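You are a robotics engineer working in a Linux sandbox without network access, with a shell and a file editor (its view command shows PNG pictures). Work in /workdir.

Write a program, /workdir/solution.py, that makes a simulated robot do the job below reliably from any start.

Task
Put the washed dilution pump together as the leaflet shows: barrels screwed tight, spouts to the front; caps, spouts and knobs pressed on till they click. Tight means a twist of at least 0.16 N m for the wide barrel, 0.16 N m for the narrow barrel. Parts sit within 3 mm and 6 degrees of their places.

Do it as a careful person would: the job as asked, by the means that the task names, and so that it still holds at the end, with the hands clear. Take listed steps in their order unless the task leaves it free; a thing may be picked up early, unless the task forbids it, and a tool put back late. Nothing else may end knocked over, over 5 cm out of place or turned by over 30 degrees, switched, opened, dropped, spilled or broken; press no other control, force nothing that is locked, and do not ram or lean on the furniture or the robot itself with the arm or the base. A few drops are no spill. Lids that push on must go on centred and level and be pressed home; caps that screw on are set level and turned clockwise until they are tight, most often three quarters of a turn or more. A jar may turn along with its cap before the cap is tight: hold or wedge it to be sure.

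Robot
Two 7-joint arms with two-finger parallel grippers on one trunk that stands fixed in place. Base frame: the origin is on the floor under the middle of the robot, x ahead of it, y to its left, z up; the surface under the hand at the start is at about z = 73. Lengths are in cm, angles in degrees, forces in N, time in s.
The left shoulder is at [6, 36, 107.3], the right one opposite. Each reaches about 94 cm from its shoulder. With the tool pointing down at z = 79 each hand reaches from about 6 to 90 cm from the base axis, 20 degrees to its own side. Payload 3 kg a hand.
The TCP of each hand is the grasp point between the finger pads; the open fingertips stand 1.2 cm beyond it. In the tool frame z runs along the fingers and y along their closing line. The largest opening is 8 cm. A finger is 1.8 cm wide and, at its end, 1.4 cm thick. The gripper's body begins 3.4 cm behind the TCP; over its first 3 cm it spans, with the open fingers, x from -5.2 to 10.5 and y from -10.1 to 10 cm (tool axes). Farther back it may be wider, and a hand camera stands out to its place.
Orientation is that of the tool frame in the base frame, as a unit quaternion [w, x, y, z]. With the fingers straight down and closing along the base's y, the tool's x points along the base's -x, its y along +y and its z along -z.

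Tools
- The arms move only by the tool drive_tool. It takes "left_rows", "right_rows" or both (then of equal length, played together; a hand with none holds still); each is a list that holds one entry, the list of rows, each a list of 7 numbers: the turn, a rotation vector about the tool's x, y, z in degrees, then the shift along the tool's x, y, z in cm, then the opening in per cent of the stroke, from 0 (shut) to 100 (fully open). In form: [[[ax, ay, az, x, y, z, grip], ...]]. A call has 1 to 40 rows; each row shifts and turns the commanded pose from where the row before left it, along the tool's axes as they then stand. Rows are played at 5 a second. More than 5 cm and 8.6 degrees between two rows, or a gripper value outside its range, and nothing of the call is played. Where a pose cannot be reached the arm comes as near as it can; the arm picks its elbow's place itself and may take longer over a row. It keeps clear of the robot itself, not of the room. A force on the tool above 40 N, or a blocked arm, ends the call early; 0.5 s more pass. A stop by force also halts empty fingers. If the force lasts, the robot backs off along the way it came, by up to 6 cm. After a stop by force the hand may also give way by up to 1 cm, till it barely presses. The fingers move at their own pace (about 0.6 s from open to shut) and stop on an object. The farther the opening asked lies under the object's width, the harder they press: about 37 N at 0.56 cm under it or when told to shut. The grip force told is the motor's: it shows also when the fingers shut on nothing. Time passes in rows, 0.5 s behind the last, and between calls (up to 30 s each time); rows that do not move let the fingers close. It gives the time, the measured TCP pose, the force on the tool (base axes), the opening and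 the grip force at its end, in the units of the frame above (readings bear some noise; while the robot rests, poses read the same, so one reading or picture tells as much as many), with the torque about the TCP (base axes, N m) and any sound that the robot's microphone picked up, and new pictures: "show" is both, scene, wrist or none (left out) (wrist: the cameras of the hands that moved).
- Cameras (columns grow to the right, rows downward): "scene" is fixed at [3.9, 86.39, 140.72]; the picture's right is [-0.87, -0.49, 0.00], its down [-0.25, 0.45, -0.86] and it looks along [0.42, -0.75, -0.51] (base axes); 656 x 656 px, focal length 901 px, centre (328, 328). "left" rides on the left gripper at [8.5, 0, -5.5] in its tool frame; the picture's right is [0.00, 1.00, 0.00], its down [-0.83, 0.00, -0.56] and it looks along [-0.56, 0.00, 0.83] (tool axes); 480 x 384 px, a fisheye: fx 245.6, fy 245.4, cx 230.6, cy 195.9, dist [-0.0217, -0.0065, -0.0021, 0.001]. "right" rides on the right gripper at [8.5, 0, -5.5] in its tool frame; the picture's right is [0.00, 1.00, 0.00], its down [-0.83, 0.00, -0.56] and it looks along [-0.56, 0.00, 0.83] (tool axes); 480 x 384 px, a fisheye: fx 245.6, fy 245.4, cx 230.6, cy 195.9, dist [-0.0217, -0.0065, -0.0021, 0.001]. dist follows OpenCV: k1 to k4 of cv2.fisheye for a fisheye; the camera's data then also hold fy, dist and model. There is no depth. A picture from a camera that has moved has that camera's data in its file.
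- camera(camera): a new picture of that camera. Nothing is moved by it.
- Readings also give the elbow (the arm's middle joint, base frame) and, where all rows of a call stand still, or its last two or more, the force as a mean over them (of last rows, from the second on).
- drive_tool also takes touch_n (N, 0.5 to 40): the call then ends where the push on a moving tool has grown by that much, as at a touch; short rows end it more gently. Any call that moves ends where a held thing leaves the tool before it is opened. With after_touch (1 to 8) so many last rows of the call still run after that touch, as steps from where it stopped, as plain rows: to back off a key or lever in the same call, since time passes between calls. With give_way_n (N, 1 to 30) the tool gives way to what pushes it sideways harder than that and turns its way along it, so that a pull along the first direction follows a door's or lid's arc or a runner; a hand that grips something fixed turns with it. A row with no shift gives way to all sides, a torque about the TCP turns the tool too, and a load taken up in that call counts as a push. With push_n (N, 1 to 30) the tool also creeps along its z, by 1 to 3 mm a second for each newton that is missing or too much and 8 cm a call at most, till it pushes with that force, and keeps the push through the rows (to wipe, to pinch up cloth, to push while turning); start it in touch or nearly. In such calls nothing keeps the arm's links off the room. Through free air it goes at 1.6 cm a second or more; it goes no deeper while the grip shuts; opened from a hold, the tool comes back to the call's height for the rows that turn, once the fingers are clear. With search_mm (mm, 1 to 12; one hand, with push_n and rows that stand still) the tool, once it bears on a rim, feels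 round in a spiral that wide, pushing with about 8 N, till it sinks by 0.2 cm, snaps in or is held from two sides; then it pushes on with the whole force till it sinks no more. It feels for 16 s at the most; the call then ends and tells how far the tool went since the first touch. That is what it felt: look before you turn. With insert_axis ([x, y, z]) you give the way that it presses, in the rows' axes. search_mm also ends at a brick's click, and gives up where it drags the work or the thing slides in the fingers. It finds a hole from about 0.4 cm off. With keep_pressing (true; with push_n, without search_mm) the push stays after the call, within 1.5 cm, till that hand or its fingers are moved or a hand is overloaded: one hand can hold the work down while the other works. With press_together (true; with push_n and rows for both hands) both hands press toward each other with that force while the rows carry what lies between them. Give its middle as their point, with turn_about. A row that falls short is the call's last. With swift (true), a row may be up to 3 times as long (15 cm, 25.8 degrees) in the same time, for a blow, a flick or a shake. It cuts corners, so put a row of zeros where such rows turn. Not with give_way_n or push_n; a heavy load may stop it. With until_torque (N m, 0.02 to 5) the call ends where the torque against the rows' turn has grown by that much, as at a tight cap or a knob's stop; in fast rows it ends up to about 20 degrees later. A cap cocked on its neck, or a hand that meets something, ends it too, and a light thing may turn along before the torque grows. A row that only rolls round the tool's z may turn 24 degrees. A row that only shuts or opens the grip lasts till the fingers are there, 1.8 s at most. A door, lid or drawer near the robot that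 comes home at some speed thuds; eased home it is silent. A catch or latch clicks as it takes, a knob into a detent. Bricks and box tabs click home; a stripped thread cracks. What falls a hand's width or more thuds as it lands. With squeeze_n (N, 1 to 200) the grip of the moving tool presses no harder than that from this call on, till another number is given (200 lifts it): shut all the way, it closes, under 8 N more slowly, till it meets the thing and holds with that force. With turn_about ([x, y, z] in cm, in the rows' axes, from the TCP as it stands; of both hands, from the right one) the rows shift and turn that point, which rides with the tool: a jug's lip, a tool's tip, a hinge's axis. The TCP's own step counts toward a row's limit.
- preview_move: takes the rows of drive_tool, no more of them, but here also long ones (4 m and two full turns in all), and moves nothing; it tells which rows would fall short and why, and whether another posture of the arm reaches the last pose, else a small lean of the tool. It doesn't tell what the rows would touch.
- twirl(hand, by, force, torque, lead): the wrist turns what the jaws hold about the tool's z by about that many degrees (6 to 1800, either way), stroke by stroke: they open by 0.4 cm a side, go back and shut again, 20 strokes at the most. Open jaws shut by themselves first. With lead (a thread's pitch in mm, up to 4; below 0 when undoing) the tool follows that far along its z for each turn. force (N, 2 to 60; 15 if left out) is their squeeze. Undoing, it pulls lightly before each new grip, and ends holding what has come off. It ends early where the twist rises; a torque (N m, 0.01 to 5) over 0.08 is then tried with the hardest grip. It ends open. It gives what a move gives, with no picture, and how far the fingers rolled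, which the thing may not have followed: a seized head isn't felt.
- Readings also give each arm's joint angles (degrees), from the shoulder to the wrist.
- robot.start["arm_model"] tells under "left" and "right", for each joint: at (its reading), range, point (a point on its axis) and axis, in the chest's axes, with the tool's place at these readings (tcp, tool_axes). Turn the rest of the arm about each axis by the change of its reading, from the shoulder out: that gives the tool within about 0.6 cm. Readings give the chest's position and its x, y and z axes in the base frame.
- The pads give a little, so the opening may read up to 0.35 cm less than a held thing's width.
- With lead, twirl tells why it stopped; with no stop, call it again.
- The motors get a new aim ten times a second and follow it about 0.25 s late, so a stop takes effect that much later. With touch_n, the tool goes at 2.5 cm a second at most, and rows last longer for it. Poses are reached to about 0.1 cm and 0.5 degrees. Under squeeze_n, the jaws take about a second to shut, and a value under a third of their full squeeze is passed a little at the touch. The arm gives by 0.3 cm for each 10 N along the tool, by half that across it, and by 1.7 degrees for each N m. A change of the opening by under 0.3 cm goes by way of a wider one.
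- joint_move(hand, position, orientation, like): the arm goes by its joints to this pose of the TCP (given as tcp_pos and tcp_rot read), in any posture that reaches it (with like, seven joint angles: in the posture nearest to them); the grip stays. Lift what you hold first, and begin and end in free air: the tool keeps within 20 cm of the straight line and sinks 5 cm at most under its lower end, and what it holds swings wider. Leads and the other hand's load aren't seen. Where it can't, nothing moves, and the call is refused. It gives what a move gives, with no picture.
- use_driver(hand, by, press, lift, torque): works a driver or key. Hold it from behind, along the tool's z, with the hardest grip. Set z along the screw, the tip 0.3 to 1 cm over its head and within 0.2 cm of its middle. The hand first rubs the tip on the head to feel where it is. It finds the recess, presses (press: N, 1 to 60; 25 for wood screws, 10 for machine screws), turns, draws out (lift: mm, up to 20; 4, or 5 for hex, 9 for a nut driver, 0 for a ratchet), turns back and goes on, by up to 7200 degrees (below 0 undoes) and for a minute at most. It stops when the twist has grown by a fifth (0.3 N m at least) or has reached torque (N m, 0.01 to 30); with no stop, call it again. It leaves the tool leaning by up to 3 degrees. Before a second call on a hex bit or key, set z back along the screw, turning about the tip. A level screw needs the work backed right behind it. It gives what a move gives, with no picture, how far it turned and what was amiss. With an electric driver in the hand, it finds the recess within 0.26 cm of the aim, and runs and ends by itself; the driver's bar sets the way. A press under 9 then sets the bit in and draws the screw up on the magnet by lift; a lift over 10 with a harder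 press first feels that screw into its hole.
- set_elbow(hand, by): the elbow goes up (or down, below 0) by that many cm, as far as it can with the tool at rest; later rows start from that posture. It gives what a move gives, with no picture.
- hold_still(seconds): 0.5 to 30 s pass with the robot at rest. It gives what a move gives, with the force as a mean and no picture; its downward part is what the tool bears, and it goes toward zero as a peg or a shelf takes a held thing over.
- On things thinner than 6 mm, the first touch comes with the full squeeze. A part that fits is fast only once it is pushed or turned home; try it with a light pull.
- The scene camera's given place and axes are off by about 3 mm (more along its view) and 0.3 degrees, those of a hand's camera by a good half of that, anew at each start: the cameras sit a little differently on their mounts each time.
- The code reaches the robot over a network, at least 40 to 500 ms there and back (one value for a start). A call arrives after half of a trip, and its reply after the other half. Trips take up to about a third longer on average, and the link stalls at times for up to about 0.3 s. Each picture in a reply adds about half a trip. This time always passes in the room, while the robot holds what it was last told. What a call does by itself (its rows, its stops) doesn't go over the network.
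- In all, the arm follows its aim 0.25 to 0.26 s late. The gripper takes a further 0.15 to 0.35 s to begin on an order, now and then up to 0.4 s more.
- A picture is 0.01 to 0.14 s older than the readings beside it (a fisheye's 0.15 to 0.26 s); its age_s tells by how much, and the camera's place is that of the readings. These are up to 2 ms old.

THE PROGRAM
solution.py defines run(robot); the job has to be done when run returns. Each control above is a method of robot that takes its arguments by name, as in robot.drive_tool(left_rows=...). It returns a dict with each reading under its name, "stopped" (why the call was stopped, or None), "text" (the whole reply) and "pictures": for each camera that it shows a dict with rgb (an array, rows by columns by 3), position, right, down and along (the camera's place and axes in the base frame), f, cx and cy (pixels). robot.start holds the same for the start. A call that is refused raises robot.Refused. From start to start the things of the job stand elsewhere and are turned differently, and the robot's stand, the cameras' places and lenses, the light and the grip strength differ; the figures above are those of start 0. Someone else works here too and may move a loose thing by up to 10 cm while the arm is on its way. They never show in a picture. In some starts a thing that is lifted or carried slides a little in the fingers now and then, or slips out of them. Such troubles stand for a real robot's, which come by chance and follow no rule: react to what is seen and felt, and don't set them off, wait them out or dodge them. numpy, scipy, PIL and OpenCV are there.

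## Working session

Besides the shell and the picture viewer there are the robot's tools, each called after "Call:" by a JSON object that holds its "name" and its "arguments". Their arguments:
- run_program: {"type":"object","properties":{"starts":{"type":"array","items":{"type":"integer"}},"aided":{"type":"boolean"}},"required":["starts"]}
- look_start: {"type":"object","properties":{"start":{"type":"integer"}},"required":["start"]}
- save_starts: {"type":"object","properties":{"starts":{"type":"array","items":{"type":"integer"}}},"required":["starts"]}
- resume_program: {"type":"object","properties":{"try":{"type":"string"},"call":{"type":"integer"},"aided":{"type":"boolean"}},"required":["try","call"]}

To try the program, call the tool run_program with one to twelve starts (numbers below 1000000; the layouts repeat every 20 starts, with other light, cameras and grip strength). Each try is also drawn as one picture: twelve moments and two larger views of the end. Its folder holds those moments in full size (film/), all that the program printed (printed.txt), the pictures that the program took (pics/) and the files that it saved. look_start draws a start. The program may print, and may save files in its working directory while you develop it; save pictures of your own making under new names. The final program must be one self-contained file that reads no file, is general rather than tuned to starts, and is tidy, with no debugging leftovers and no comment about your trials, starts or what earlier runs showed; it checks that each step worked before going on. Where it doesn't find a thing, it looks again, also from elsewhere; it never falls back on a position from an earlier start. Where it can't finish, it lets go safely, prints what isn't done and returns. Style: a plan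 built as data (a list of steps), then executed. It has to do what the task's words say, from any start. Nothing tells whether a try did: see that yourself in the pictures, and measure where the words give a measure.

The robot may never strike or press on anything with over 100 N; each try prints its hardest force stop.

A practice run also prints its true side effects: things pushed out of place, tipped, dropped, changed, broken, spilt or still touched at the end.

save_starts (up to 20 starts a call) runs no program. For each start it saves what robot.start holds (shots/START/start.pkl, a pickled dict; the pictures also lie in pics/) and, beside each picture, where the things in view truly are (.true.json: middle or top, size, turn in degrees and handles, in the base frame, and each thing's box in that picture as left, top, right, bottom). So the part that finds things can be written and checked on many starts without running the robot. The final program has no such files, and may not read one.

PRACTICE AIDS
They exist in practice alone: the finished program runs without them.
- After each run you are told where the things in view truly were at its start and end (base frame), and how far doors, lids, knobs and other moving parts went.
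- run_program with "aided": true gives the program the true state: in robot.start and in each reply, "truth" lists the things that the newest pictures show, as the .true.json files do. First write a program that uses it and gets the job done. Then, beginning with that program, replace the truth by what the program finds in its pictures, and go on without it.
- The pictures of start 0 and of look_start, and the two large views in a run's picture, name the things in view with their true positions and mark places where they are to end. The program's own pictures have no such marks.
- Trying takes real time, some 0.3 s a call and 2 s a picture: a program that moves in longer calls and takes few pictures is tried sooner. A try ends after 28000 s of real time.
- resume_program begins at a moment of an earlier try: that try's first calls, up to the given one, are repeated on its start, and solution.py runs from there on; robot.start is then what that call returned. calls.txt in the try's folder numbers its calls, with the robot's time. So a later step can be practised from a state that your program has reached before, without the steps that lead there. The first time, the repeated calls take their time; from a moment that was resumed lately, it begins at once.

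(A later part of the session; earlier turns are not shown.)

```bash
cd /workdir; cat src/e_parts.py src/g_world.py
```

```text
# ----------------------------------------------------------------------------- the parts

WIDEST = 7.8
ROUND = tuple(range(0, 360, 15))
DOWN = np.diag([-1.0, 1.0, -1.0])
FROM_ABOVE = (0, 15, -15, 30, -30, 45, -45, 60, -60)
FROM_BELOW = (75, -75, 90, -90, 105, -105, 120, -120, 135, -135, 150, -150, 165, -165, 180)


@dataclass(eq=False)
class Grip:
    """A way to hold a part: the tool's pose in the part's frame, the width there, and the line that the pads meet."""
    tool: np.ndarray
    width: float
    line: np.ndarray
    cost: float
    spins: tuple = ()       # the part's turns about its z that it serves, if not all those of its kind

    @property
    def opening(self):
        return min(self.width + 1.3, WIDEST)


def grips(width, low, high, height, pitches=FROM_ABOVE, cost=0.0, sides=(0,), x=0.0):
    line = np.linspace((x, 0, low), (x, 0, high), 7)
    return [Grip(pose_of((x, 0, height), turn(Z, side) @ DOWN @ turn(Y, pitch)), width, line, cost + min(abs(pitch), 90) / 15)
            for side in sides for pitch in pitches]


def pinches(shape, pose):
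    """Grips with a level closing line, from any side, on a part that lies so: good enough to fetch it into the open."""
    points = carry(pose, np.concatenate([carry(piece.at, piece.skin(0.25)) for piece in shape.pieces]))
    centre = points[length(points - points.mean(0)).argmin()] if shape.reach > 3.5 else points.mean(0)
    found = []
    for yaw in ROUND:
        upright = pose_of((*centre[:2], max(centre[2], points[:, 2].min() + 1.3)), turn(Z, yaw) @ DOWN)
        local = carry(inverse(upright), points)
        local = local[(np.abs(local[:, 0]) < 0.9) & (np.abs(local[:, 2] - 0.2) < 0.95)]
        if len(local):
            a, b = (local[np.abs(local[:, 1] - side) < 0.06].mean(0) for side in (local[:, 1].min(), local[:, 1].max()))
            if angle_between(b - a, Y) < 25:
                contact = inverse(pose) @ upright @ pose_of((a + b) / 2)
                found += [Grip(contact @ pose_of(rot=turn(Y, pitch)), np.ptp(local[:, 1]), contact[None, :3, 3], 6 + abs(pitch) / 15, (0,))
                          for pitch in (0, 15, -15, 30, 45)]
    return found


@dataclass(eq=False)
class Kind:
    """What is known of a kind of part. Its frame stands on its foot, with z up as it sits in the pump."""
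    name: str
    shape: Shape
    mark: tuple             # paint, radius and height of the patch by which it is spotted
    grips: list
    lies: tuple = ()        # rotation vectors of the ways it can come to rest, other than upright
    spins: tuple = ROUND    # turns about its z that make no difference to it

    @property
    def is_ball(self):
        return isinstance(self.shape.pieces[0], Ball)

    def resting(self, rot, place):
        """Its pose when it rests, turned so, with its patch over a place on the floor."""
        below = (rot @ (self.mark[2] * Z)) * (1, 1, 0) + (self.shape.skin @ rot[2]).min() * Z
        return pose_of(place - below, rot)

    def attitudes(self, lie):
        rot = turn(lie)
        if self.spins == ROUND and abs(rot[2, 2]) > 0.999:
            return rot[None]
        return turn(Z, np.arange(0, 360, 30 if self.shape.reach < 3.5 else 12)) @ rot

    def squared(self, pose):
        """The same pose of a round part, spun so that its y axis is level."""
        if self.is_ball:
            return pose_of(carry(pose, self.shape.middle) - self.shape.middle)
        if self.spins != ROUND:
            return pose
        return pose_of(pose[:3, 3], turn(Z, heading(pose[:3, 2])) @ turn(Y, tilt_of(pose)))

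    def topples_to(self, tilt):
        """The tilt at which it comes to rest when it is let go at this tilt."""
        heights = -self.shape.lowest(pose_of(rot=turn(Y, np.arange(0, 181, 2))) @ pose_of(-self.shape.skin.mean(0)))
        index = round(min(tilt, 180) / 2)
        while True:
            first = max(index - 2, 0)
            lowest = first + heights[first:index + 3].argmin()
            if lowest == index:
                return 2 * index
            index = lowest

    def proof(self, pose, views):
        """How well the pictures bear out that such a part is there."""
        score = match(self.shape, pose, views, 0.2 if self.shape is BAR else 0.6)
        if self.is_ball:
            score += 0.5 * np.median([shine(view, self.shape, pose) for view in views]) - 0.35
        return score


def tipped(*degrees):
    return tuple(angle * Y for angle in degrees)


def ball_kind(name, radius):
    return Kind(name, Shape([Ball(radius)], pitch=radius / 6), ("glint", 0.3, 1.7 * radius),
                grips(2 * radius, radius, radius, radius + 0.45))


def cage_kind(paint, skirt, flange, lies):
    return Kind(f"{paint} cage", cage_shape(skirt, flange, paint), (paint, flange, 1.5),
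                grips(1.2, 1.6, 2.7, 3.05) + grips(2 * flange, 1.2, 1.5, 1.35, FROM_ABOVE + FROM_BELOW, cost=3), lies)


def barrel_kind(name, paint, collar, radius):
    return Kind(name, barrel_shape(collar, radius, paint), (paint, min(collar, 2.0), 1.3),
                grips(2 * radius, 5.5, 8.5, 7.5) + grips(2 * collar, 0, 1.7, 0.85, FROM_BELOW), tipped(18, 92, 180))


def plunger_kind(name, radius, lying):
    return Kind(name, plunger_shape(radius), ("white", radius, 1.4),
                grips(0.9, 5.5, 7.5, 7.35, FROM_ABOVE + FROM_BELOW[:4]), tipped(18, lying))


def cap_kind(paint, radius):
    return Kind(f"{paint} cap", cap_shape(radius, paint), (paint, radius, 1.0),
                grips(2 * radius, 0, 1.3, 1.3) + grips(2 * radius, 0, 1.3, 0.65, FROM_BELOW), tipped(18, 90, 180))


def spout_grips():
    """At the bend; else by the nut from the side, or on the level stretch with the hand rolled about it."""
    level = np.linspace((1.5, 0, 6.3), (2.7, 0, 6.3), 3)
    rolled = [Grip(pose_of((2.1, 0, 6.3), turn(X, roll) @ turn(Z, side) @ DOWN @ turn(Y, pitch)), 0.5, level, 6 + abs(roll) / 15)
              for side in (0, 180) for roll in (0, 20, -20, 35, -35, 50, -50) for pitch in (0, 20, -20, 40, -40)]
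    return (grips(0.5, 4.2, 6.0, 5.9, FROM_ABOVE + (8, -8, 22, -22), sides=(0, 180), x=0.3) + rolled
            + grips(1.46, 1.15, 3.0, 2.7, (45, -45, 60, -60, 75, -75, 90, -90), cost=3, sides=(90, 270, 120, 240, 60, 300)))


def bar_grips():
    """Across it, best at its middle; failing that, with the hand rolled about it."""
    square = [grip for x in range(-5, 6) for grip in grips(2.4, 0, 0.8, 1.0, FROM_ABOVE[:4], cost=0.8 * abs(x), x=x)]
    return square + [replace(grip, tool=turned(grip.tool, turn(X, roll), 0.4 * Z), width=2.5, cost=grip.cost + 10)
                     for grip in square[::4] for roll in (14, -14)]


LARGE_BALL, SMALL_BALL = ball_kind("large ball", 0.9), ball_kind("small ball", 0.6)
BLUE_CAGE = cage_kind("blue", 0.88, 1.55, tipped(18, 58, 128, 180))
ORANGE_CAGE = cage_kind("orange", 0.58, 1.05, tipped(68, 108, 180))
WIDE_BARREL = barrel_kind("wide barrel", "blue", 2.7, 2.42)
NARROW_BARREL = barrel_kind("narrow barrel", "orange", 1.8, 1.45)
WIDE_PLUNGER, NARROW_PLUNGER = plunger_kind("wide plunger", 2.0, 102), plunger_kind("narrow plunger", 1.15, 96)
BLUE_CAP, ORANGE_CAP = cap_kind("blue", 2.7), cap_kind("orange", 1.8)
SPOUT_KIND = Kind("spout", SPOUT, ("dark", 0.75, 2.0), spout_grips(), (90 * X, -90 * X), spins=(0,))
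BAR_KIND = Kind("handle bar", BAR, ("dark", 0.4, 0.8), bar_grips(), spins=(0, 180))
KNOB_KIND = Kind("knob", KNOB, ("red", 1.0, 1.3), grips(2.1, 1.0, 1.7, 1.7, FROM_ABOVE + FROM_BELOW), tipped(83, 140, 180))


@dataclass(eq=False)
class Part:
    kind: Kind
    pose: np.ndarray = None         # None while it is held or lost
    last_seen: np.ndarray = None
    fitted: bool = False
    dropped: bool = False
    searches: int = 0
    misses: list = field(default_factory=list)      # tool poses from which it was not got

    @property
    def middle(self):
        return carry(self.pose, self.kind.shape.middle)


# ----------------------------------------------------------------------------- what stands on the table

TABLE = 73.0
WORK_AREA = (22, -56), (100, 58)
SURE = 0.36


class World:
    """The pump's base, the mats, the parts, and the heights of everything else."""

    def __init__(self, plan):
        self.plan, self.parts = plan, [Part(step.kind) for step in plan]
        self.base, self.table, self.mats, self.leaflet = None, TABLE, [], None
        self.ground = Sheet((20, -62), (108, 62), 0.5)
        self.heights, self.clutter = None, np.zeros((0, 3))
        self.mirages = []           # places at which a kind of part was looked for in vain

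    def solids(self, without=()):
        return [(BASE, self.base)] + [(part.kind.shape, part.pose) for part in self.parts
                                      if part.pose is not None and part not in without]

    def obstacles(self, without=(), bold=0):
        """Points on everything that stands on the table. The map of unknown things errs large; bold trims it."""
        clutter = self.clutter
        if bold:
            clutter = self.surface(ndimage.grey_erosion(np.where(self.heights > self.table + 3.5, self.heights, self.table), bold))
        points = np.concatenate([clutter - 0.4 * Z] + [carry(pose, shape.skin) for shape, pose in self.solids(without)])
        return points[points[:, 2] > self.table + 0.3]

    def floor(self, points, margin=0.0):
        level = np.full(points.shape[:-1], self.table)
        for _, pose in self.mats:
            level[(np.abs(carry(inverse(pose), points)[..., :2]) < np.array([9, 15]) + margin).all(-1)] = self.table + 0.8
        return level

    def over_floor(self, shape, poses):
        points = carry(poses, shape.skin)
        return (points[..., 2] - self.floor(points, 0.3)).min(-1)

    def vacant(self, points, without=(), depth=0.0):
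        """Whether these points lie outside all known things."""
        points = np.atleast_2d(points)
        return all(shape.distance(carry(inverse(pose), points)).min() > -depth for shape, pose in self.solids(without)
                   if length(points[0] - carry(pose, shape.middle)) < shape.reach + 10)

    def find_base(self, views):
        found = []
        for _, plate in Sheet(*WORK_AREA).rectangles(views, "white", (13, 21.8), TABLE + 1.4, 2):
            for side in (0, 180):
                near = best_views(views, plate[:3, 3], 6)
                pose = fit(BASE, plate @ pose_of(-1.4 * Z, turn(Z, side)), near, LEVEL)
                found.append((match(BASE, pose, near), pose))
        score, pose = max(found, key=lambda item: item[0], default=(0, None))
        if score < 0.42:
            raise Trouble("the pump's base is not to be seen")
        self.move_base(pose)

    def find_mats(self, views):
        self.mats = [(MAT, fit(MAT, shifted(top, -0.8 * Z), views, LEVEL, windows=(4, 2, 1.5)))
                     for score, top in Sheet(*WORK_AREA).rectangles(views, "white", (18, 30), self.table + 0.8, 2) if score > 0.7]

    def calibrate(self, views):
        """Finds the base's place and how the cameras sit on their mounts, together."""
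        start = shifted(self.base, (TABLE - self.base[2, 3]) * Z)
        self.move_base(fit(BASE, start, views, (2, 2, 0.05, 0.01, 0.01, 10), calibrate=True))
        self.table = self.base[2, 3]

    def move_base(self, pose):
        for part in self.parts:
            if part.fitted:
                part.pose = pose @ inverse(self.base) @ part.pose
        self.base = pose

    def follow_base(self, views):
        """Checks that the base is where it was, or near; it is loose on the table."""
        pose = fit(BASE, self.base, views, (0.5, 0.5, 0.01, 0.01, 0.01, 3), windows=(7, 5, 3, 2, 1.5))
        score = match(BASE, pose, views)
        if score > 0.25 and score > match(BASE, self.base, views) + 0.08:
            self.move_base(pose)
        return score > 0.25

    def seated(self, step, view):
        """Whether the view shows the step's part in its place."""
        pose = fit(step.kind.shape, self.base @ step.home, [view], (0.08, 0.08, 0.08, 1, 1, 2), windows=(3, 2, 1.5))
        return step.kind.proof(pose, [view]) > step.clearness

    def open_steps(self, kind, point, within):
        """The steps yet to be done with this kind of part whose place lies under or over the point."""
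        taken = [part.middle for part in self.parts if part.fitted and part.kind is kind]
        middles = {step: carry(self.base @ step.home, kind.shape.middle) for step in self.plan if step.kind is kind}
        return [step for step, middle in middles.items()
                if length((middle - point)[:2]) < within and all(length(middle - other) > 1 for other in taken)]

    def is_home(self, step, part):
        return length(part.middle - carry(self.base @ step.home, part.kind.shape.middle)) < 0.35 and tilt_of(part.pose) < 8

    def candidates(self, kind, sheet, views, lies, raised=0.0):
        def allowed(spot):
            return (length(spot - self.base[:3, 3]) < 62 and self.vacant(spot, depth=-0.25) and not (kind.is_ball and self.buried(spot))
                    and (self.leaflet is None or not self.under_leaflet(spot)[2])
                    and not any(k is kind and length(spot - at) < 2 for k, at in self.mirages))

        found = hunt(kind, sheet, views, self.table + raised, lies, allowed, lambda spot: self.floor(spot[None], -1.0)[0] + raised)
        return [(score, pose) for score, pose in found if self.plausible(kind, pose)]

    def buried(self, point):
        tall = self.clutter[self.clutter[:, 2] > self.table + 5]
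        return np.sum(length(tall[:, :2] - point[:2]) < 0.8) > 1

    def plausible(self, kind, pose):
        """A loose part neither sinks into anything nor floats, unless it has entered its place."""
        foot = carry(inverse(self.base), kind.squared(pose)[:3, 3])
        if any(length(foot[:2] - step.place) < 0.6 and step.seat - 0.6 < foot[2] < step.mouth and tilt_of(kind.squared(pose)) < 20
               for step in self.open_steps(kind, pose[:3, 3], 3)):
            return True
        skin, middle = carry(pose, kind.shape.skin), carry(pose, kind.shape.middle)
        on_base = BASE.distance(carry(inverse(self.base), skin)).min() < 0.6
        others = np.concatenate([carry(at, np.vstack([shape.skin, shape.middle])) for shape, at in self.solids()])
        return (self.table - 0.7 < skin[:, 2].min() and (on_base or skin[:, 2].min() < self.table + 2.6)
                and self.vacant(skin, depth=0.4) and self.vacant(middle) and kind.shape.gaps(pose[None], others, 0)[0] > -0.4)

    def put(self, part, pose):
        """Notes where a part is, and strikes what had been mapped there as something unknown."""
        part.pose = part.kind.squared(pose)
        part.last_seen = part.middle
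        if self.heights is not None:
            tops = np.column_stack([self.ground.places, self.heights.ravel()])
            covered = part.kind.shape.distance(carry(inverse(part.pose), tops)) < 1.5
            self.set_heights(np.where(covered.reshape(self.heights.shape), self.table, self.heights))

    def refit(self, kind, pose, views, spread=1.0):
        """Fits a loose part to the views, without letting it sink into what it rests on."""
        pose = fit(kind.shape, pose, views, spread * np.array([0.5, 0.5, 0.5, 10, 10, 20]))
        gap = kind.shape.lowest(pose) - self.floor(carry(pose, kind.shape.middle)[None], -0.5)[0]
        if gap < -0.1 or kind.is_ball and gap < 0.35:
            pose = fit(kind.shape, shifted(pose, -gap * Z), views, (0.3, 0.3, 0.005, 3, 3, 5), windows=(3, 2, 1.5))
        return pose

    def recognise(self, part, views, span, guess=None):
        """Finds the part, however it lies, in close views of the place where it was last seen."""
        part.pose, centre = None, part.last_seen
        twin = next((p for p in self.parts if p is not part and p.kind.is_ball and part.kind.is_ball and not p.fitted), None)
        extent = span + max(0.0, part.kind.shape.reach - 2.5)
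        sheet = Sheet(centre - extent, centre + extent, 0.125 if extent < 7 else 0.25)
        near_base = BASE.distance(carry(inverse(self.base), centre[None]))[0] < span
        guesses = [(part.kind, self.base @ step.home) for step in self.open_steps(part.kind, centre, 1.5)]
        guesses += [(part.kind, guess)] if guess is not None else []
        for kind in [part.kind] + ([twin.kind] if twin else []):
            for raised in (0.0, 5.0)[:1 + int(near_base and span > 6)]:
                guesses += [(kind, pose) for _, pose in self.candidates(kind, sheet, views, [0 * Z, *kind.lies], raised)[:3]]
        poses = [(kind, self.refit(kind, pose, views)) for kind, pose in guesses]
        found = [(kind.proof(pose, views), kind, pose) for kind, pose in poses]
        found = [item for item in found if item[0] > SURE and self.plausible(*item[1:])]
        if found:
            _, kind, pose = max(found, key=lambda item: item[0] - 0.004 * length(item[2][:2, 3] - centre[:2]))
            if kind is not part.kind:
                part.last_seen = centre if twin.pose is None else twin.last_seen
            self.put(part if kind is part.kind else twin, pose)
        return part.pose is not None

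    def assign(self, kinds, sheet, views, least, upright=False):
        """Gives the lost parts of these kinds the best places that the pictures show, surest first."""
        lost = [part for part in self.parts if part.pose is None and part.kind in kinds]
        found = [(score, kind, pose) for kind in dict.fromkeys(part.kind for part in lost)
                 for score, pose in self.candidates(kind, sheet, views, [0 * Z] if upright else [0 * Z, *kind.lies])]
        for score, kind, pose in sorted(found, key=lambda item: -item[0]):
            part = next((part for part in lost if part.kind is kind and part.pose is None), None)
            if part and score > least and self.plausible(kind, pose):
                self.put(part, pose)

    def survey(self, views):
        """Finds the base and all parts whose place is not known in views of the whole table."""
        if self.base is None:
            self.find_base(views)
            self.calibrate(views)
            self.find_mats(views)
            self.find_leaflet(views)
        elif not self.follow_base(best_views(views, self.base[:3, 3], 6)):
            self.find_base(views)
        sheet, kinds = Sheet(*WORK_AREA), [part.kind for part in self.parts if not part.kind.is_ball]
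        self.assign(kinds, sheet, views, 0.43, upright=True)
        self.assign(kinds, sheet, views, 0.3)
        self.map_clutter(views)
        for kind in (LARGE_BALL, SMALL_BALL):
            self.assign([kind], sheet, views, 0.05)

    def find_leaflet(self, views):
        """The leaflet's foot lies on the border of something tall, and it faces the pump."""
        tall = ndimage.binary_opening(carve(self.ground, views, self.solids(), self.mats, self.table) > self.table + 8, iterations=8)
        border = (ndimage.binary_dilation(tall) & ~ndimage.binary_erosion(tall, iterations=5, border_value=1))[::3, ::3]
        feet = np.insert(self.ground.place(3 * np.argwhere(border)), 2, self.table, 1)
        feet = feet[np.abs(feet[:, 1]) < 42]
        yaws = heading(feet - self.base[:3, 3])[:, None] + np.arange(-40, 41, 4)
        guesses = pose_of(feet[:, None], turn(Z, yaws)).reshape(-1, 4, 4)
        likely = distinct([(score, pose) for score, pose in zip(bright_sheet(guesses, views), guesses) if score > 0.2], 3)
        poses = []
        for _, guess in likely[:4]:
            slid = fit(LEAFLET, guess, views, LEVEL, windows=(10, 7, 5)) @ pose_of(np.outer(np.arange(-16, 16.1, 0.5), Y))
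            poses.append(fit(LEAFLET, slid[bright_sheet(slid, views).argmax()], views, LEVEL, windows=(7, 5, 3, 2)))
        self.leaflet = max([(0.5, None)] + [(match(LEAFLET, pose, views), pose) for pose in poses], key=lambda item: item[0])[1]

    def under_leaflet(self, points, margin=0.0):
        """For each point: how far it lies behind the leaflet's foot and to its side, and whether the leaflet hides it."""
        x, y, _ = np.moveaxis(carry(inverse(self.leaflet), points), -1, 0)
        return x, np.abs(y), (np.abs(y) < 21 + margin * (1 + x / 4)) & (x > -margin) & (x < 20)

    def map_clutter(self, views):
        heights = carve(self.ground, views, self.solids(), self.mats, self.table)
        places = np.column_stack([self.ground.places, heights.ravel()])
        if self.leaflet is not None:
            behind, aside, hidden = self.under_leaflet(places, 2.5)
            places[hidden, 2] = self.table + ((aside < 21.5) * ((behind + 0.5) * 1.73).clip(0, 26.6))[hidden]
        known = np.concatenate([carry(pose, shape.skin) for shape, pose in self.solids()])
        shaded = (self.floor(places, 1.5) > self.table) | (cKDTree(known[:, :2]).query(places[:, :2])[0] < 2.5)
        places[places[:, 2] < self.table + np.where(shaded, 5, 0.8), 2] = self.table
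        heights = places[:, 2].reshape(heights.shape)
        self.set_heights(np.where(shaded.reshape(heights.shape), ndimage.grey_opening(heights, 7), ndimage.grey_opening(heights, 2)))

    def set_heights(self, heights):
        if self.heights is None or np.abs(heights - self.heights).max() > 0.2:
            self.heights = heights
            self.clutter = self.surface(cv2.dilate(heights, np.ones((2, 2), np.uint8), anchor=(0, 0))[::2, ::2], 2)

    def surface(self, tops, step=1):
        """Points on the tops and flanks of a height map, whose cells span so many cells of the ground's raster."""
        feet = cv2.erode(tops, np.ones((3, 3), np.uint8))
        return np.array([(*self.ground.place(step * (cell + 0.5) - 0.5), z) for cell in np.argwhere(tops > self.table + 0.5)
                         for z in np.arange(tops[tuple(cell)], feet[tuple(cell)] - 0.1, -1.5)]).reshape(-1, 3)

    def free_spots(self):
        """Places on the bare table, with the free room round each."""
        places = np.column_stack([self.ground.places, self.heights.ravel()])
        taken = ((places[:, 2] > self.table + 0.3) | (self.floor(places) > self.table)).reshape(self.heights.shape)
        for shape, pose in self.solids():
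            cells = ((carry(pose, shape.skin)[:, :2] - self.ground.low) / self.ground.pitch).astype(int)
            taken[tuple(cells.clip(0, np.array(taken.shape) - 1).T)] = True
        taken[:16] = True
        room = ndimage.distance_transform_edt(~taken) * self.ground.pitch
        return places.reshape(*room.shape, 3)[::4, ::4].reshape(-1, 3), room[::4, ::4].ravel()
```

```bash
cd /workdir; cat src/h_planning.py src/j_plan.py
```

```text
# ----------------------------------------------------------------------------- choosing grips, views and ways

LENS, GAZE = np.array([8.5, 0, -5.5]), unit([-0.56, 0, 0.83])
LINK_RADIUS = 6.5
SIDE_LIMIT = 56.0           # arms and hands stay this near to the robot's middle line
TRAVEL_ROOM = 2.5
END_ROOM = 1.1              # a swing may begin and end with this little room
BACK_OFF = 2.0              # the fingers come and go along their own length for this far


def backed(tool, by=BACK_OFF):
    return tool @ pose_of(np.multiply.outer(by, -Z))


@dataclass(eq=False)
class Hold:
    """A hand's hold on a part: the tool's pose and opening for taking it, and the part's pose in the tool frame."""
    hand: Hand
    part: Part
    grip: Grip
    tool: np.ndarray
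    gape: float
    inside: np.ndarray
    cost: float


class Planner:
    def __init__(self, world, hands):
        self.world, self.hands = world, hands
        self.parks = {hand: pose_of((39, -45 * hand.arm.hand, 114), turn(Z, -90 * hand.arm.hand) @ DOWN) for hand in hands}
        self.parked = {hand: hand.arm.posture(self.parks[hand][None])[1] for hand in hands}
        self.barred = {hand: [] for hand in hands}      # places to which the hand has failed to get

    def other(self, hand):
        return self.hands[1 - self.hands.index(hand)]

    def is_parked(self, hand):
        return hand.off(self.parks[hand]) < 3

    def stray(self, hand, tools):
        """The cost of reaching over to the other arm's side, or to where this hand has failed to get."""
        cost = 0.25 * (hand.arm.hand * tools[:, 1, 3] - 6).clip(0)
        return cost + sum(12 * (length(tools[:, :2, 3] - place[:2]) < 6) for place in self.barred[hand])

    def hand_room(self, tools, opening, points):
        """Free room round the fingers and round the rest of the hand."""
        over_floor = HAND.lowest(tools) - self.world.floor(tools[:, :3, 3], 10)
        return (fingers_shape(round(opening, 1)).gaps(tools, points, TRAVEL_ROOM + 0.1),
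                np.minimum(HAND.gaps(tools, points, TRAVEL_ROOM + 0.1), over_floor))

    def arm_room(self, hand, joints, points):
        """Free room between the arm and the things, the table, the sides and the other arm at rest."""
        mine, other = hand.arm.spheres(joints), self.other(hand)
        beside = cKDTree(other.arm.spheres(self.parked[other])[0]).query(mine)[0] - LINK_RADIUS
        within = np.minimum(SIDE_LIMIT - np.abs(mine[..., 1]), beside).min(1)
        things = cKDTree(points).query(mine[:, :-3], distance_upper_bound=15)[0]
        return np.minimum(within, np.minimum(things, mine[:, :-3, 2] - self.world.table).min(1)) - LINK_RADIUS

    def rate(self, hands, tools, opening, points):
        """For each hand, the cost of each tool pose: infinite if it is out of reach or too near to something."""
        costs = {hand: np.full(len(tools), np.inf) for hand in hands}
        if not len(tools):
            return costs
        fingers, body = self.hand_room(tools, opening, points)
        slack = np.minimum(fingers / 0.8, body / 2.5)
        free = np.flatnonzero(slack > 0.15)
        for hand in hands if len(free) else ():
            strain, joints = hand.arm.posture(tools[free])
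            least = np.minimum(slack[free], self.arm_room(hand, joints, points) / 5).clip(None, 1)
            cost = strain + 10 * (1 - least) ** 2 + self.stray(hand, tools[free])
            costs[hand][free] = np.where((least > 0.15) & (strain < 50), cost, np.inf)
        return costs

    def cheapest(self, costs, tools, opening, points, own, width):
        """The index of the cheapest tool pose that the hand can leave both with the part and without it."""
        rises = np.outer((0.7, 1.5, 2.5, 4, 6, 8, 11), Z)
        for index in np.argsort(costs)[:40]:
            if np.isfinite(costs[index]):
                back = backed(tools[index], np.linspace(0.3, 1, 3) * BACK_OFF)
                empty = self.hand_room(np.concatenate([back, shifted(back[-1], rises)]), opening, np.concatenate([points, own[index]]))
                fingers, body = np.hstack([empty, self.hand_room(shifted(tools[index], rises), width, points)])
                if fingers.min() > 0.1 and body.min() > 0.25:
                    return index
        return None

    def holds(self, part, bold=0, without=()):
        """The best way for each hand to take the part with each of its grips.

        Bold also tries other pinches, the rim of the pads, and wide open fingers of which one sweeps the part in."""
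        kind, points = part.kind, self.world.obstacles([part, *without], bold)
        own = carry(part.pose, kind.shape.skin)
        slides = (0, 0.45, -0.45) if bold and kind is not BAR_KIND else (0,)
        sweeps = (0, 1, -1) if bold and kind.shape.height < 3 and kind.shape.reach < 3 else (0,)
        choices = kind.grips + (pinches(kind.shape, part.pose) if bold and tilt_of(part.pose) > 30 else [])
        found = []
        for grip, sweep in itertools.product(choices, sweeps):
            gape = round(WIDEST if sweep else grip.opening, 1)
            aside = pose_of(sweep * (WIDEST - grip.opening) / 2 * Y)
            spins, slid = grid(grip.spins or kind.spins, slides).T
            spun = part.pose @ pose_of(rot=turn(Z, spins))
            tools = spun @ grip.tool @ pose_of(np.outer(slid, X))
            if tilt_of(tools).max() < 128:
                continue
            spare = np.minimum(self.world.over_floor(fingers_shape(gape), tools @ aside),
                               fingers_shape(gape).lowest(tools @ aside) - own[:, 2].min() + 0.1)
            tools = shifted(tools, np.outer((0.12 - spare).clip(0), Z))
            inside = inverse(tools) @ spun
            x, y, z = np.moveaxis(carry(inside, grip.line), -1, 0)
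            bite = np.minimum(0.9 - np.abs(x), 0.95 - np.abs(z - 0.2)).max(1)
            roll = np.abs(tools[:, 2, 1])
            fit = (tilt_of(tools) > 128) & (bite > 0.15) & (np.abs(y).max(1) < 0.25)
            fit &= roll < (0.15 if sweep else 0.43 if grip.width > 0.6 else 1)
            for miss in part.misses:
                fit &= (length(tools[:, :3, 3] - miss[:3, 3]) > 1.5) | (length(turn_vector(tools[:, :3, :3] @ miss[:3, :3].T)) > 25)
            if fit.any():
                fit[fit] = (fingers_shape(round(grip.width, 1)).gaps(tools[fit], own, 1) > -0.15) & (HAND.gaps(tools[fit], own, 1) > 0.25)
            extra = (grip.cost + 8 * (0.6 - bite).clip(0) + 8 * roll + (180 - tilt_of(tools)) / 30 + 3 * abs(sweep))[fit]
            tools, inside = tools[fit] @ aside, inside[fit]
            for hand, costs in self.rate(self.hands, tools, gape, points).items():
                best = self.cheapest(costs + extra, tools, gape, points, [own] * len(tools), grip.width)
                if best is not None:
                    cost = costs[best] + extra[best] + 2 * self.is_parked(hand)
                    found.append(Hold(hand, part, grip, tools[best], gape, inside[best], cost))
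        return sorted(found, key=lambda hold: hold.cost)

    def placing(self, hold, goals, extra):
        """The cost and the part's pose of the best goal at which the hand can let go of it."""
        points, opening = self.world.obstacles([hold.part]), hold.grip.opening
        tools = goals @ inverse(hold.inside)
        fit = (tilt_of(tools) > 70) & (self.world.over_floor(fingers_shape(round(opening, 1)), tools) > 0.1)
        costs = self.rate([hold.hand], tools[fit], opening, points)[hold.hand] + extra[fit]
        best = self.cheapest(costs, tools[fit], opening, points, carry(goals[fit], hold.part.kind.shape.skin), hold.grip.width)
        return (np.inf, None) if best is None else (costs[best], goals[fit][best])

    def seats(self, step):
        """The part's poses at the end of its way in, with what each costs."""
        lifts, spins = grid(np.arange(0, step.play + 0.01, 0.3), step.spins or step.kind.spins).T
        poses = shifted(self.world.base @ step.entered @ pose_of(rot=turn(Z, spins)), np.outer(lifts, Z))
        return poses, 3 * lifts + 0.03 * np.abs(spins) * bool(step.spins)

    def stands(self, kind, pose):
        """Poses on the bare table for a part that was found so: to come to rest more upright or, failing that, just in the open."""
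        (places, room), tilt = self.world.free_spots(), tilt_of(pose)
        awkward = 1.5 * (14 - room).clip(0) + 0.15 * length(places - pose[:3, 3]) + 0.15 * length(places - (50, 8, TABLE))
        awkward += 0.6 * np.maximum(40 - places[:, 0], places[:, 0] - 70).clip(0) + 0.5 * (np.abs(places[:, 1]) - 28).clip(0)
        awkward += 30 * (length(places[:, :2] - pose[:2, 3]) < 6)
        spots = distinct([(-awkward[k], pose_of(places[k])) for k in np.argsort(awkward)[:150] if room[k] > kind.shape.reach + 2], 8)[:3]
        leans = [(pose[:3, :3], 45.0)] + [(np.eye(3), 0.0)] * (kind is not SPOUT_KIND)
        for lean in range(8, 181, 8) if kind.spins == ROUND and tilt > 30 else ():
            rest = kind.topples_to(lean + 8)
            if rest < tilt - 20:
                leans += [(turn(Y, side * lean), rest / 6 + abs(lean - rest) / 6) for side in (1, -1)]
        goals = [(kind.resting(turn(Z, yaw) @ lean, spot[:3, 3] + lift * Z), cost + 5 * lift - 0.3 * worth)
                 for worth, spot in spots for lean, cost in leans for yaw in range(0, 360, 30) for lift in (0, 0.5)]
        return np.array([goal for goal, _ in goals]).reshape(-1, 4, 4), np.array([cost for _, cost in goals])

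    def pairing(self, holds, goals, extra, enough=np.inf):
        """The hold that is best for both taking the part and letting it go at one of the goals."""
        best = enough, None
        for hold in holds:
            if hold.cost < best[0]:
                best = min(best, (hold.cost + self.placing(hold, goals, extra)[0], hold), key=lambda item: item[0])
        return best

    def choose(self, part, aims):
        """A hold on the part and the aim that it serves best. An aim is a step, or None for standing it somewhere better."""
        for bold in range(4):
            holds, best = self.holds(part, bold), (np.inf, None, None)
            for aim, toll in zip(aims, (0, 14, 14)):
                if best[0] > toll + 4:
                    goals = self.seats(aim) if aim else self.stands(part.kind, part.pose)
                    cost, hold = self.pairing(holds, *goals, best[0] - toll)
                    best = (cost + toll, hold, aim) if hold else best
            if best[1]:
                break
        return best[1:]

    def blocker(self, part):
        """A loose part that stands in the way of taking this one, and can itself be taken."""
        near = [other for other in self.world.parts if other.pose is not None and other is not part and not other.fitted
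                and other.kind is not SPOUT_KIND and length(other.middle - part.middle) < 14]
        near.sort(key=lambda other: length(other.middle - part.middle) - other.kind.shape.height)
        for without in [[other] for other in near[:4]] + [near]:
            if self.holds(part, 1, without):
                movable = next((other for other in without if self.choose(other, [None])[0]), None)
                if movable:
                    return movable
        return None

    def viewpoint(self, hands, target, distance, earlier=(), without=(), steep=False):
        """A hand and a tool pose from which its camera has the target in clear view, unlike the earlier views."""
        yaw, pitch, away = grid(np.arange(0, 360, 30), (-15, 0, 17, 34), distance * np.array([1, 1.25, 1.6, 2])).T
        rots = turn(Z, yaw) @ DOWN @ turn(Y, pitch)
        tools = pose_of(target - (rots @ (LENS + np.outer(away, GAZE))[..., None])[..., 0], rots)
        eyes, everything = carry(tools, LENS), self.world.obstacles()
        sight = target + np.linspace(0.12, 0.8, 16)[:, None, None] * (eyes - target)
        hidden = cKDTree(self.world.obstacles(without)).query(sight, distance_upper_bound=2)[0].min(0)
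        extra = 8 * (away / distance - 1) + 8 * ramp(hidden, 1.6, 0.6) + (np.abs(pitch - 34) if steep else np.abs(pitch - 5) / 8)
        for view in earlier:
            extra += 12 * ramp(angle_between(eyes - target, view.eye - target), 45, 10)
        extra[np.minimum(*self.hand_room(tools, STROKE, everything)) < TRAVEL_ROOM] = np.inf
        found = []
        for hand in hands:
            strain, joints = hand.arm.posture(tools)
            room = self.arm_room(hand, joints, everything)
            costs = extra + strain + self.stray(hand, tools) + 5 * ramp(room, 5, 2) + 100 * (room < 2)
            costs += np.abs(joints - hand.joints).max(1) / 60 + 3 * self.is_parked(hand)
            found.append((costs.min(), hand, tools[costs.argmin()]))
        cost, hand, tool = min(found, key=lambda item: item[0])
        if cost > 60:
            raise Trouble("there is no place to look from")
        return hand, tool

    def travel_room(self, tools, opening, points, hold):
        room = np.minimum(*self.hand_room(tools, opening, points))
        if hold:
            shape, poses = hold.part.kind.shape, tools @ hold.inside
            over_floor = shape.lowest(poses) - self.world.floor(tools[:, :3, 3], 5)
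            room = np.minimum(room, np.minimum(shape.gaps(poses, points, TRAVEL_ROOM + 0.1), over_floor))
        return room

    def crossing(self, hand, target, hold):
        """The lowest clear swing from over the hand to over the target: its tool poses, its last joints, and how far
        down from there the way is open."""
        points, opening = self.world.obstacles(), max(hand.opening, hand.grip * STROKE / 100)
        rises = np.array([0, 1.5, 3, 4.5, 6, 8, 10, 13, 16, 20, 25, 30])
        tops, overs = (shifted(pose, np.outer(rises, Z)) for pose in (hand.pose, target))
        (_, starts), (strain, goals) = hand.arm.posture(tops), hand.arm.posture(overs)
        starts = starts - starts[0] + hand.joints
        first_room, last_room = (self.travel_room(poses, opening, points, hold) for poses in (tops, overs))
        pairs = itertools.product(np.flatnonzero(first_room > END_ROOM), np.flatnonzero((last_room > END_ROOM) & (strain < 50)))
        best = -np.inf, None
        for a, b in sorted(pairs, key=lambda pair: rises[pair[0]] + rises[pair[1]]):
            extent = length(tops[a, :3, 3] - overs[b, :3, 3]) + np.abs(goals[b] - starts[a]).max() / 5
            share = (1 - np.cos(np.linspace(0, np.pi, 4 + int(extent / 2)))) / 2
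            joints = starts[a] + np.outer(share, goals[b] - starts[a])
            way = hand.arm.forward(joints)[0]
            way[:, :3, 3] += np.outer(1 - share, (tops[a] - way[0])[:3, 3]) + np.outer(share, (overs[b] - way[-1])[:3, 3])
            wanted = np.minimum(END_ROOM - 0.1 + 0.2 * extent * np.minimum(share, 1 - share), TRAVEL_ROOM - 0.3)
            arm_room = self.arm_room(hand, joints, points)
            spare = min((self.travel_room(way, opening, points, hold) / wanted).min() - 1, (arm_room.min() - min(1.0, arm_room[0] - 0.5)) / 3)
            if spare > best[0]:
                low = overs[min([b, *np.flatnonzero(last_room > TRAVEL_ROOM)])]
                best = spare, ([tops[a], *way[2:-2:2], overs[b]], goals[b], low)
            if spare >= 0:
                break
        if best[0] < -0.5:
            raise NoWay("there is no clear way there")
        return best[1]


# ----------------------------------------------------------------------------- the plan

@dataclass(frozen=True)
class Step:
    """One part's way into the pump. Heights are those of its foot over the table."""
    kind: Kind
    place: tuple            # x and y in the base's frame
    mouth: float            # where it first meets the pump
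    entry: float            # how far down the hand takes it
    seat: float             # where it ends
    finish: str = "rest"    # rest, screw or click
    play: float = 0.0       # how much higher it may be let go
    yaw: float = 0.0
    clearness: float = 0.3  # how well a picture must bear out that it is in place
    spins: tuple = ()       # the turns at which it may go in, if not those of its kind

    @property
    def entered(self):
        return pose_of((*self.place, self.entry), turn(Z, self.yaw))

    @property
    def home(self):
        return pose_of((*self.place, self.seat), turn(Z, self.yaw))

    @property
    def overtravel(self):
        return 0.0 if self.play else 0.35

    @property
    def halts(self):
        """A spout can't stand by itself; to be gripped anew, it is stood loosely in its hole at any turn."""
        loosely = replace(self, entry=self.entry + 0.4, finish="rest", play=0.01, spins=tuple(range(-105, 106, 15)))
        return [loosely] if self.kind is SPOUT_KIND else []


WIDE, NARROW = (1.7, 4.5), (1.7, -4.5)

PLAN = [
    Step(LARGE_BALL, WIDE, mouth=6.2, entry=6.0, seat=3.0, play=0.9),
    Step(SMALL_BALL, NARROW, mouth=6.2, entry=6.3, seat=3.6, play=0.9),
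    Step(BLUE_CAGE, WIDE, mouth=6.2, entry=5.0, seat=5.0),
    Step(ORANGE_CAGE, NARROW, mouth=6.2, entry=5.0, seat=5.0),
    Step(WIDE_BARREL, WIDE, mouth=7.7, entry=5.9, seat=5.0, finish="screw"),
    Step(NARROW_BARREL, NARROW, mouth=7.7, entry=5.9, seat=5.0, finish="screw"),
    Step(WIDE_PLUNGER, WIDE, mouth=13.5, entry=7.8, seat=7.7, play=1.2, clearness=0.1),
    Step(NARROW_PLUNGER, NARROW, mouth=13.5, entry=7.8, seat=7.7, play=1.2, clearness=0.1),
    Step(BLUE_CAP, WIDE, mouth=17.05, entry=12.7, seat=12.7, finish="click"),
    Step(ORANGE_CAP, NARROW, mouth=17.05, entry=12.7, seat=12.7, finish="click"),
    Step(SPOUT_KIND, (-3.7, 4.5), mouth=5.0, entry=3.85, seat=3.85, finish="click", yaw=180),
    Step(SPOUT_KIND, (-3.7, -4.5), mouth=5.0, entry=3.85, seat=3.85, finish="click", yaw=180),
    Step(BAR_KIND, (1.7, 0.0), mouth=17.05, entry=15.2, seat=15.2, yaw=90),
    Step(KNOB_KIND, WIDE, mouth=17.05, entry=16.0, seat=16.0, finish="click"),
    Step(KNOB_KIND, NARROW, mouth=17.05, entry=16.0, seat=16.0, finish="click"),
]


def run(robot):
    fitter, left = Fitter(robot, PLAN), list(PLAN)
    try:
        fitter.prepare()
        while left and fitter.carry_out(left[0]):
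            print(f"{left.pop(0).kind.name}: in place")
        fitter.park_both()
    except Trouble as trouble:
        print(trouble)
    print("not done: " + ", ".join(step.kind.name for step in left) if left else "the pump is put together")
```

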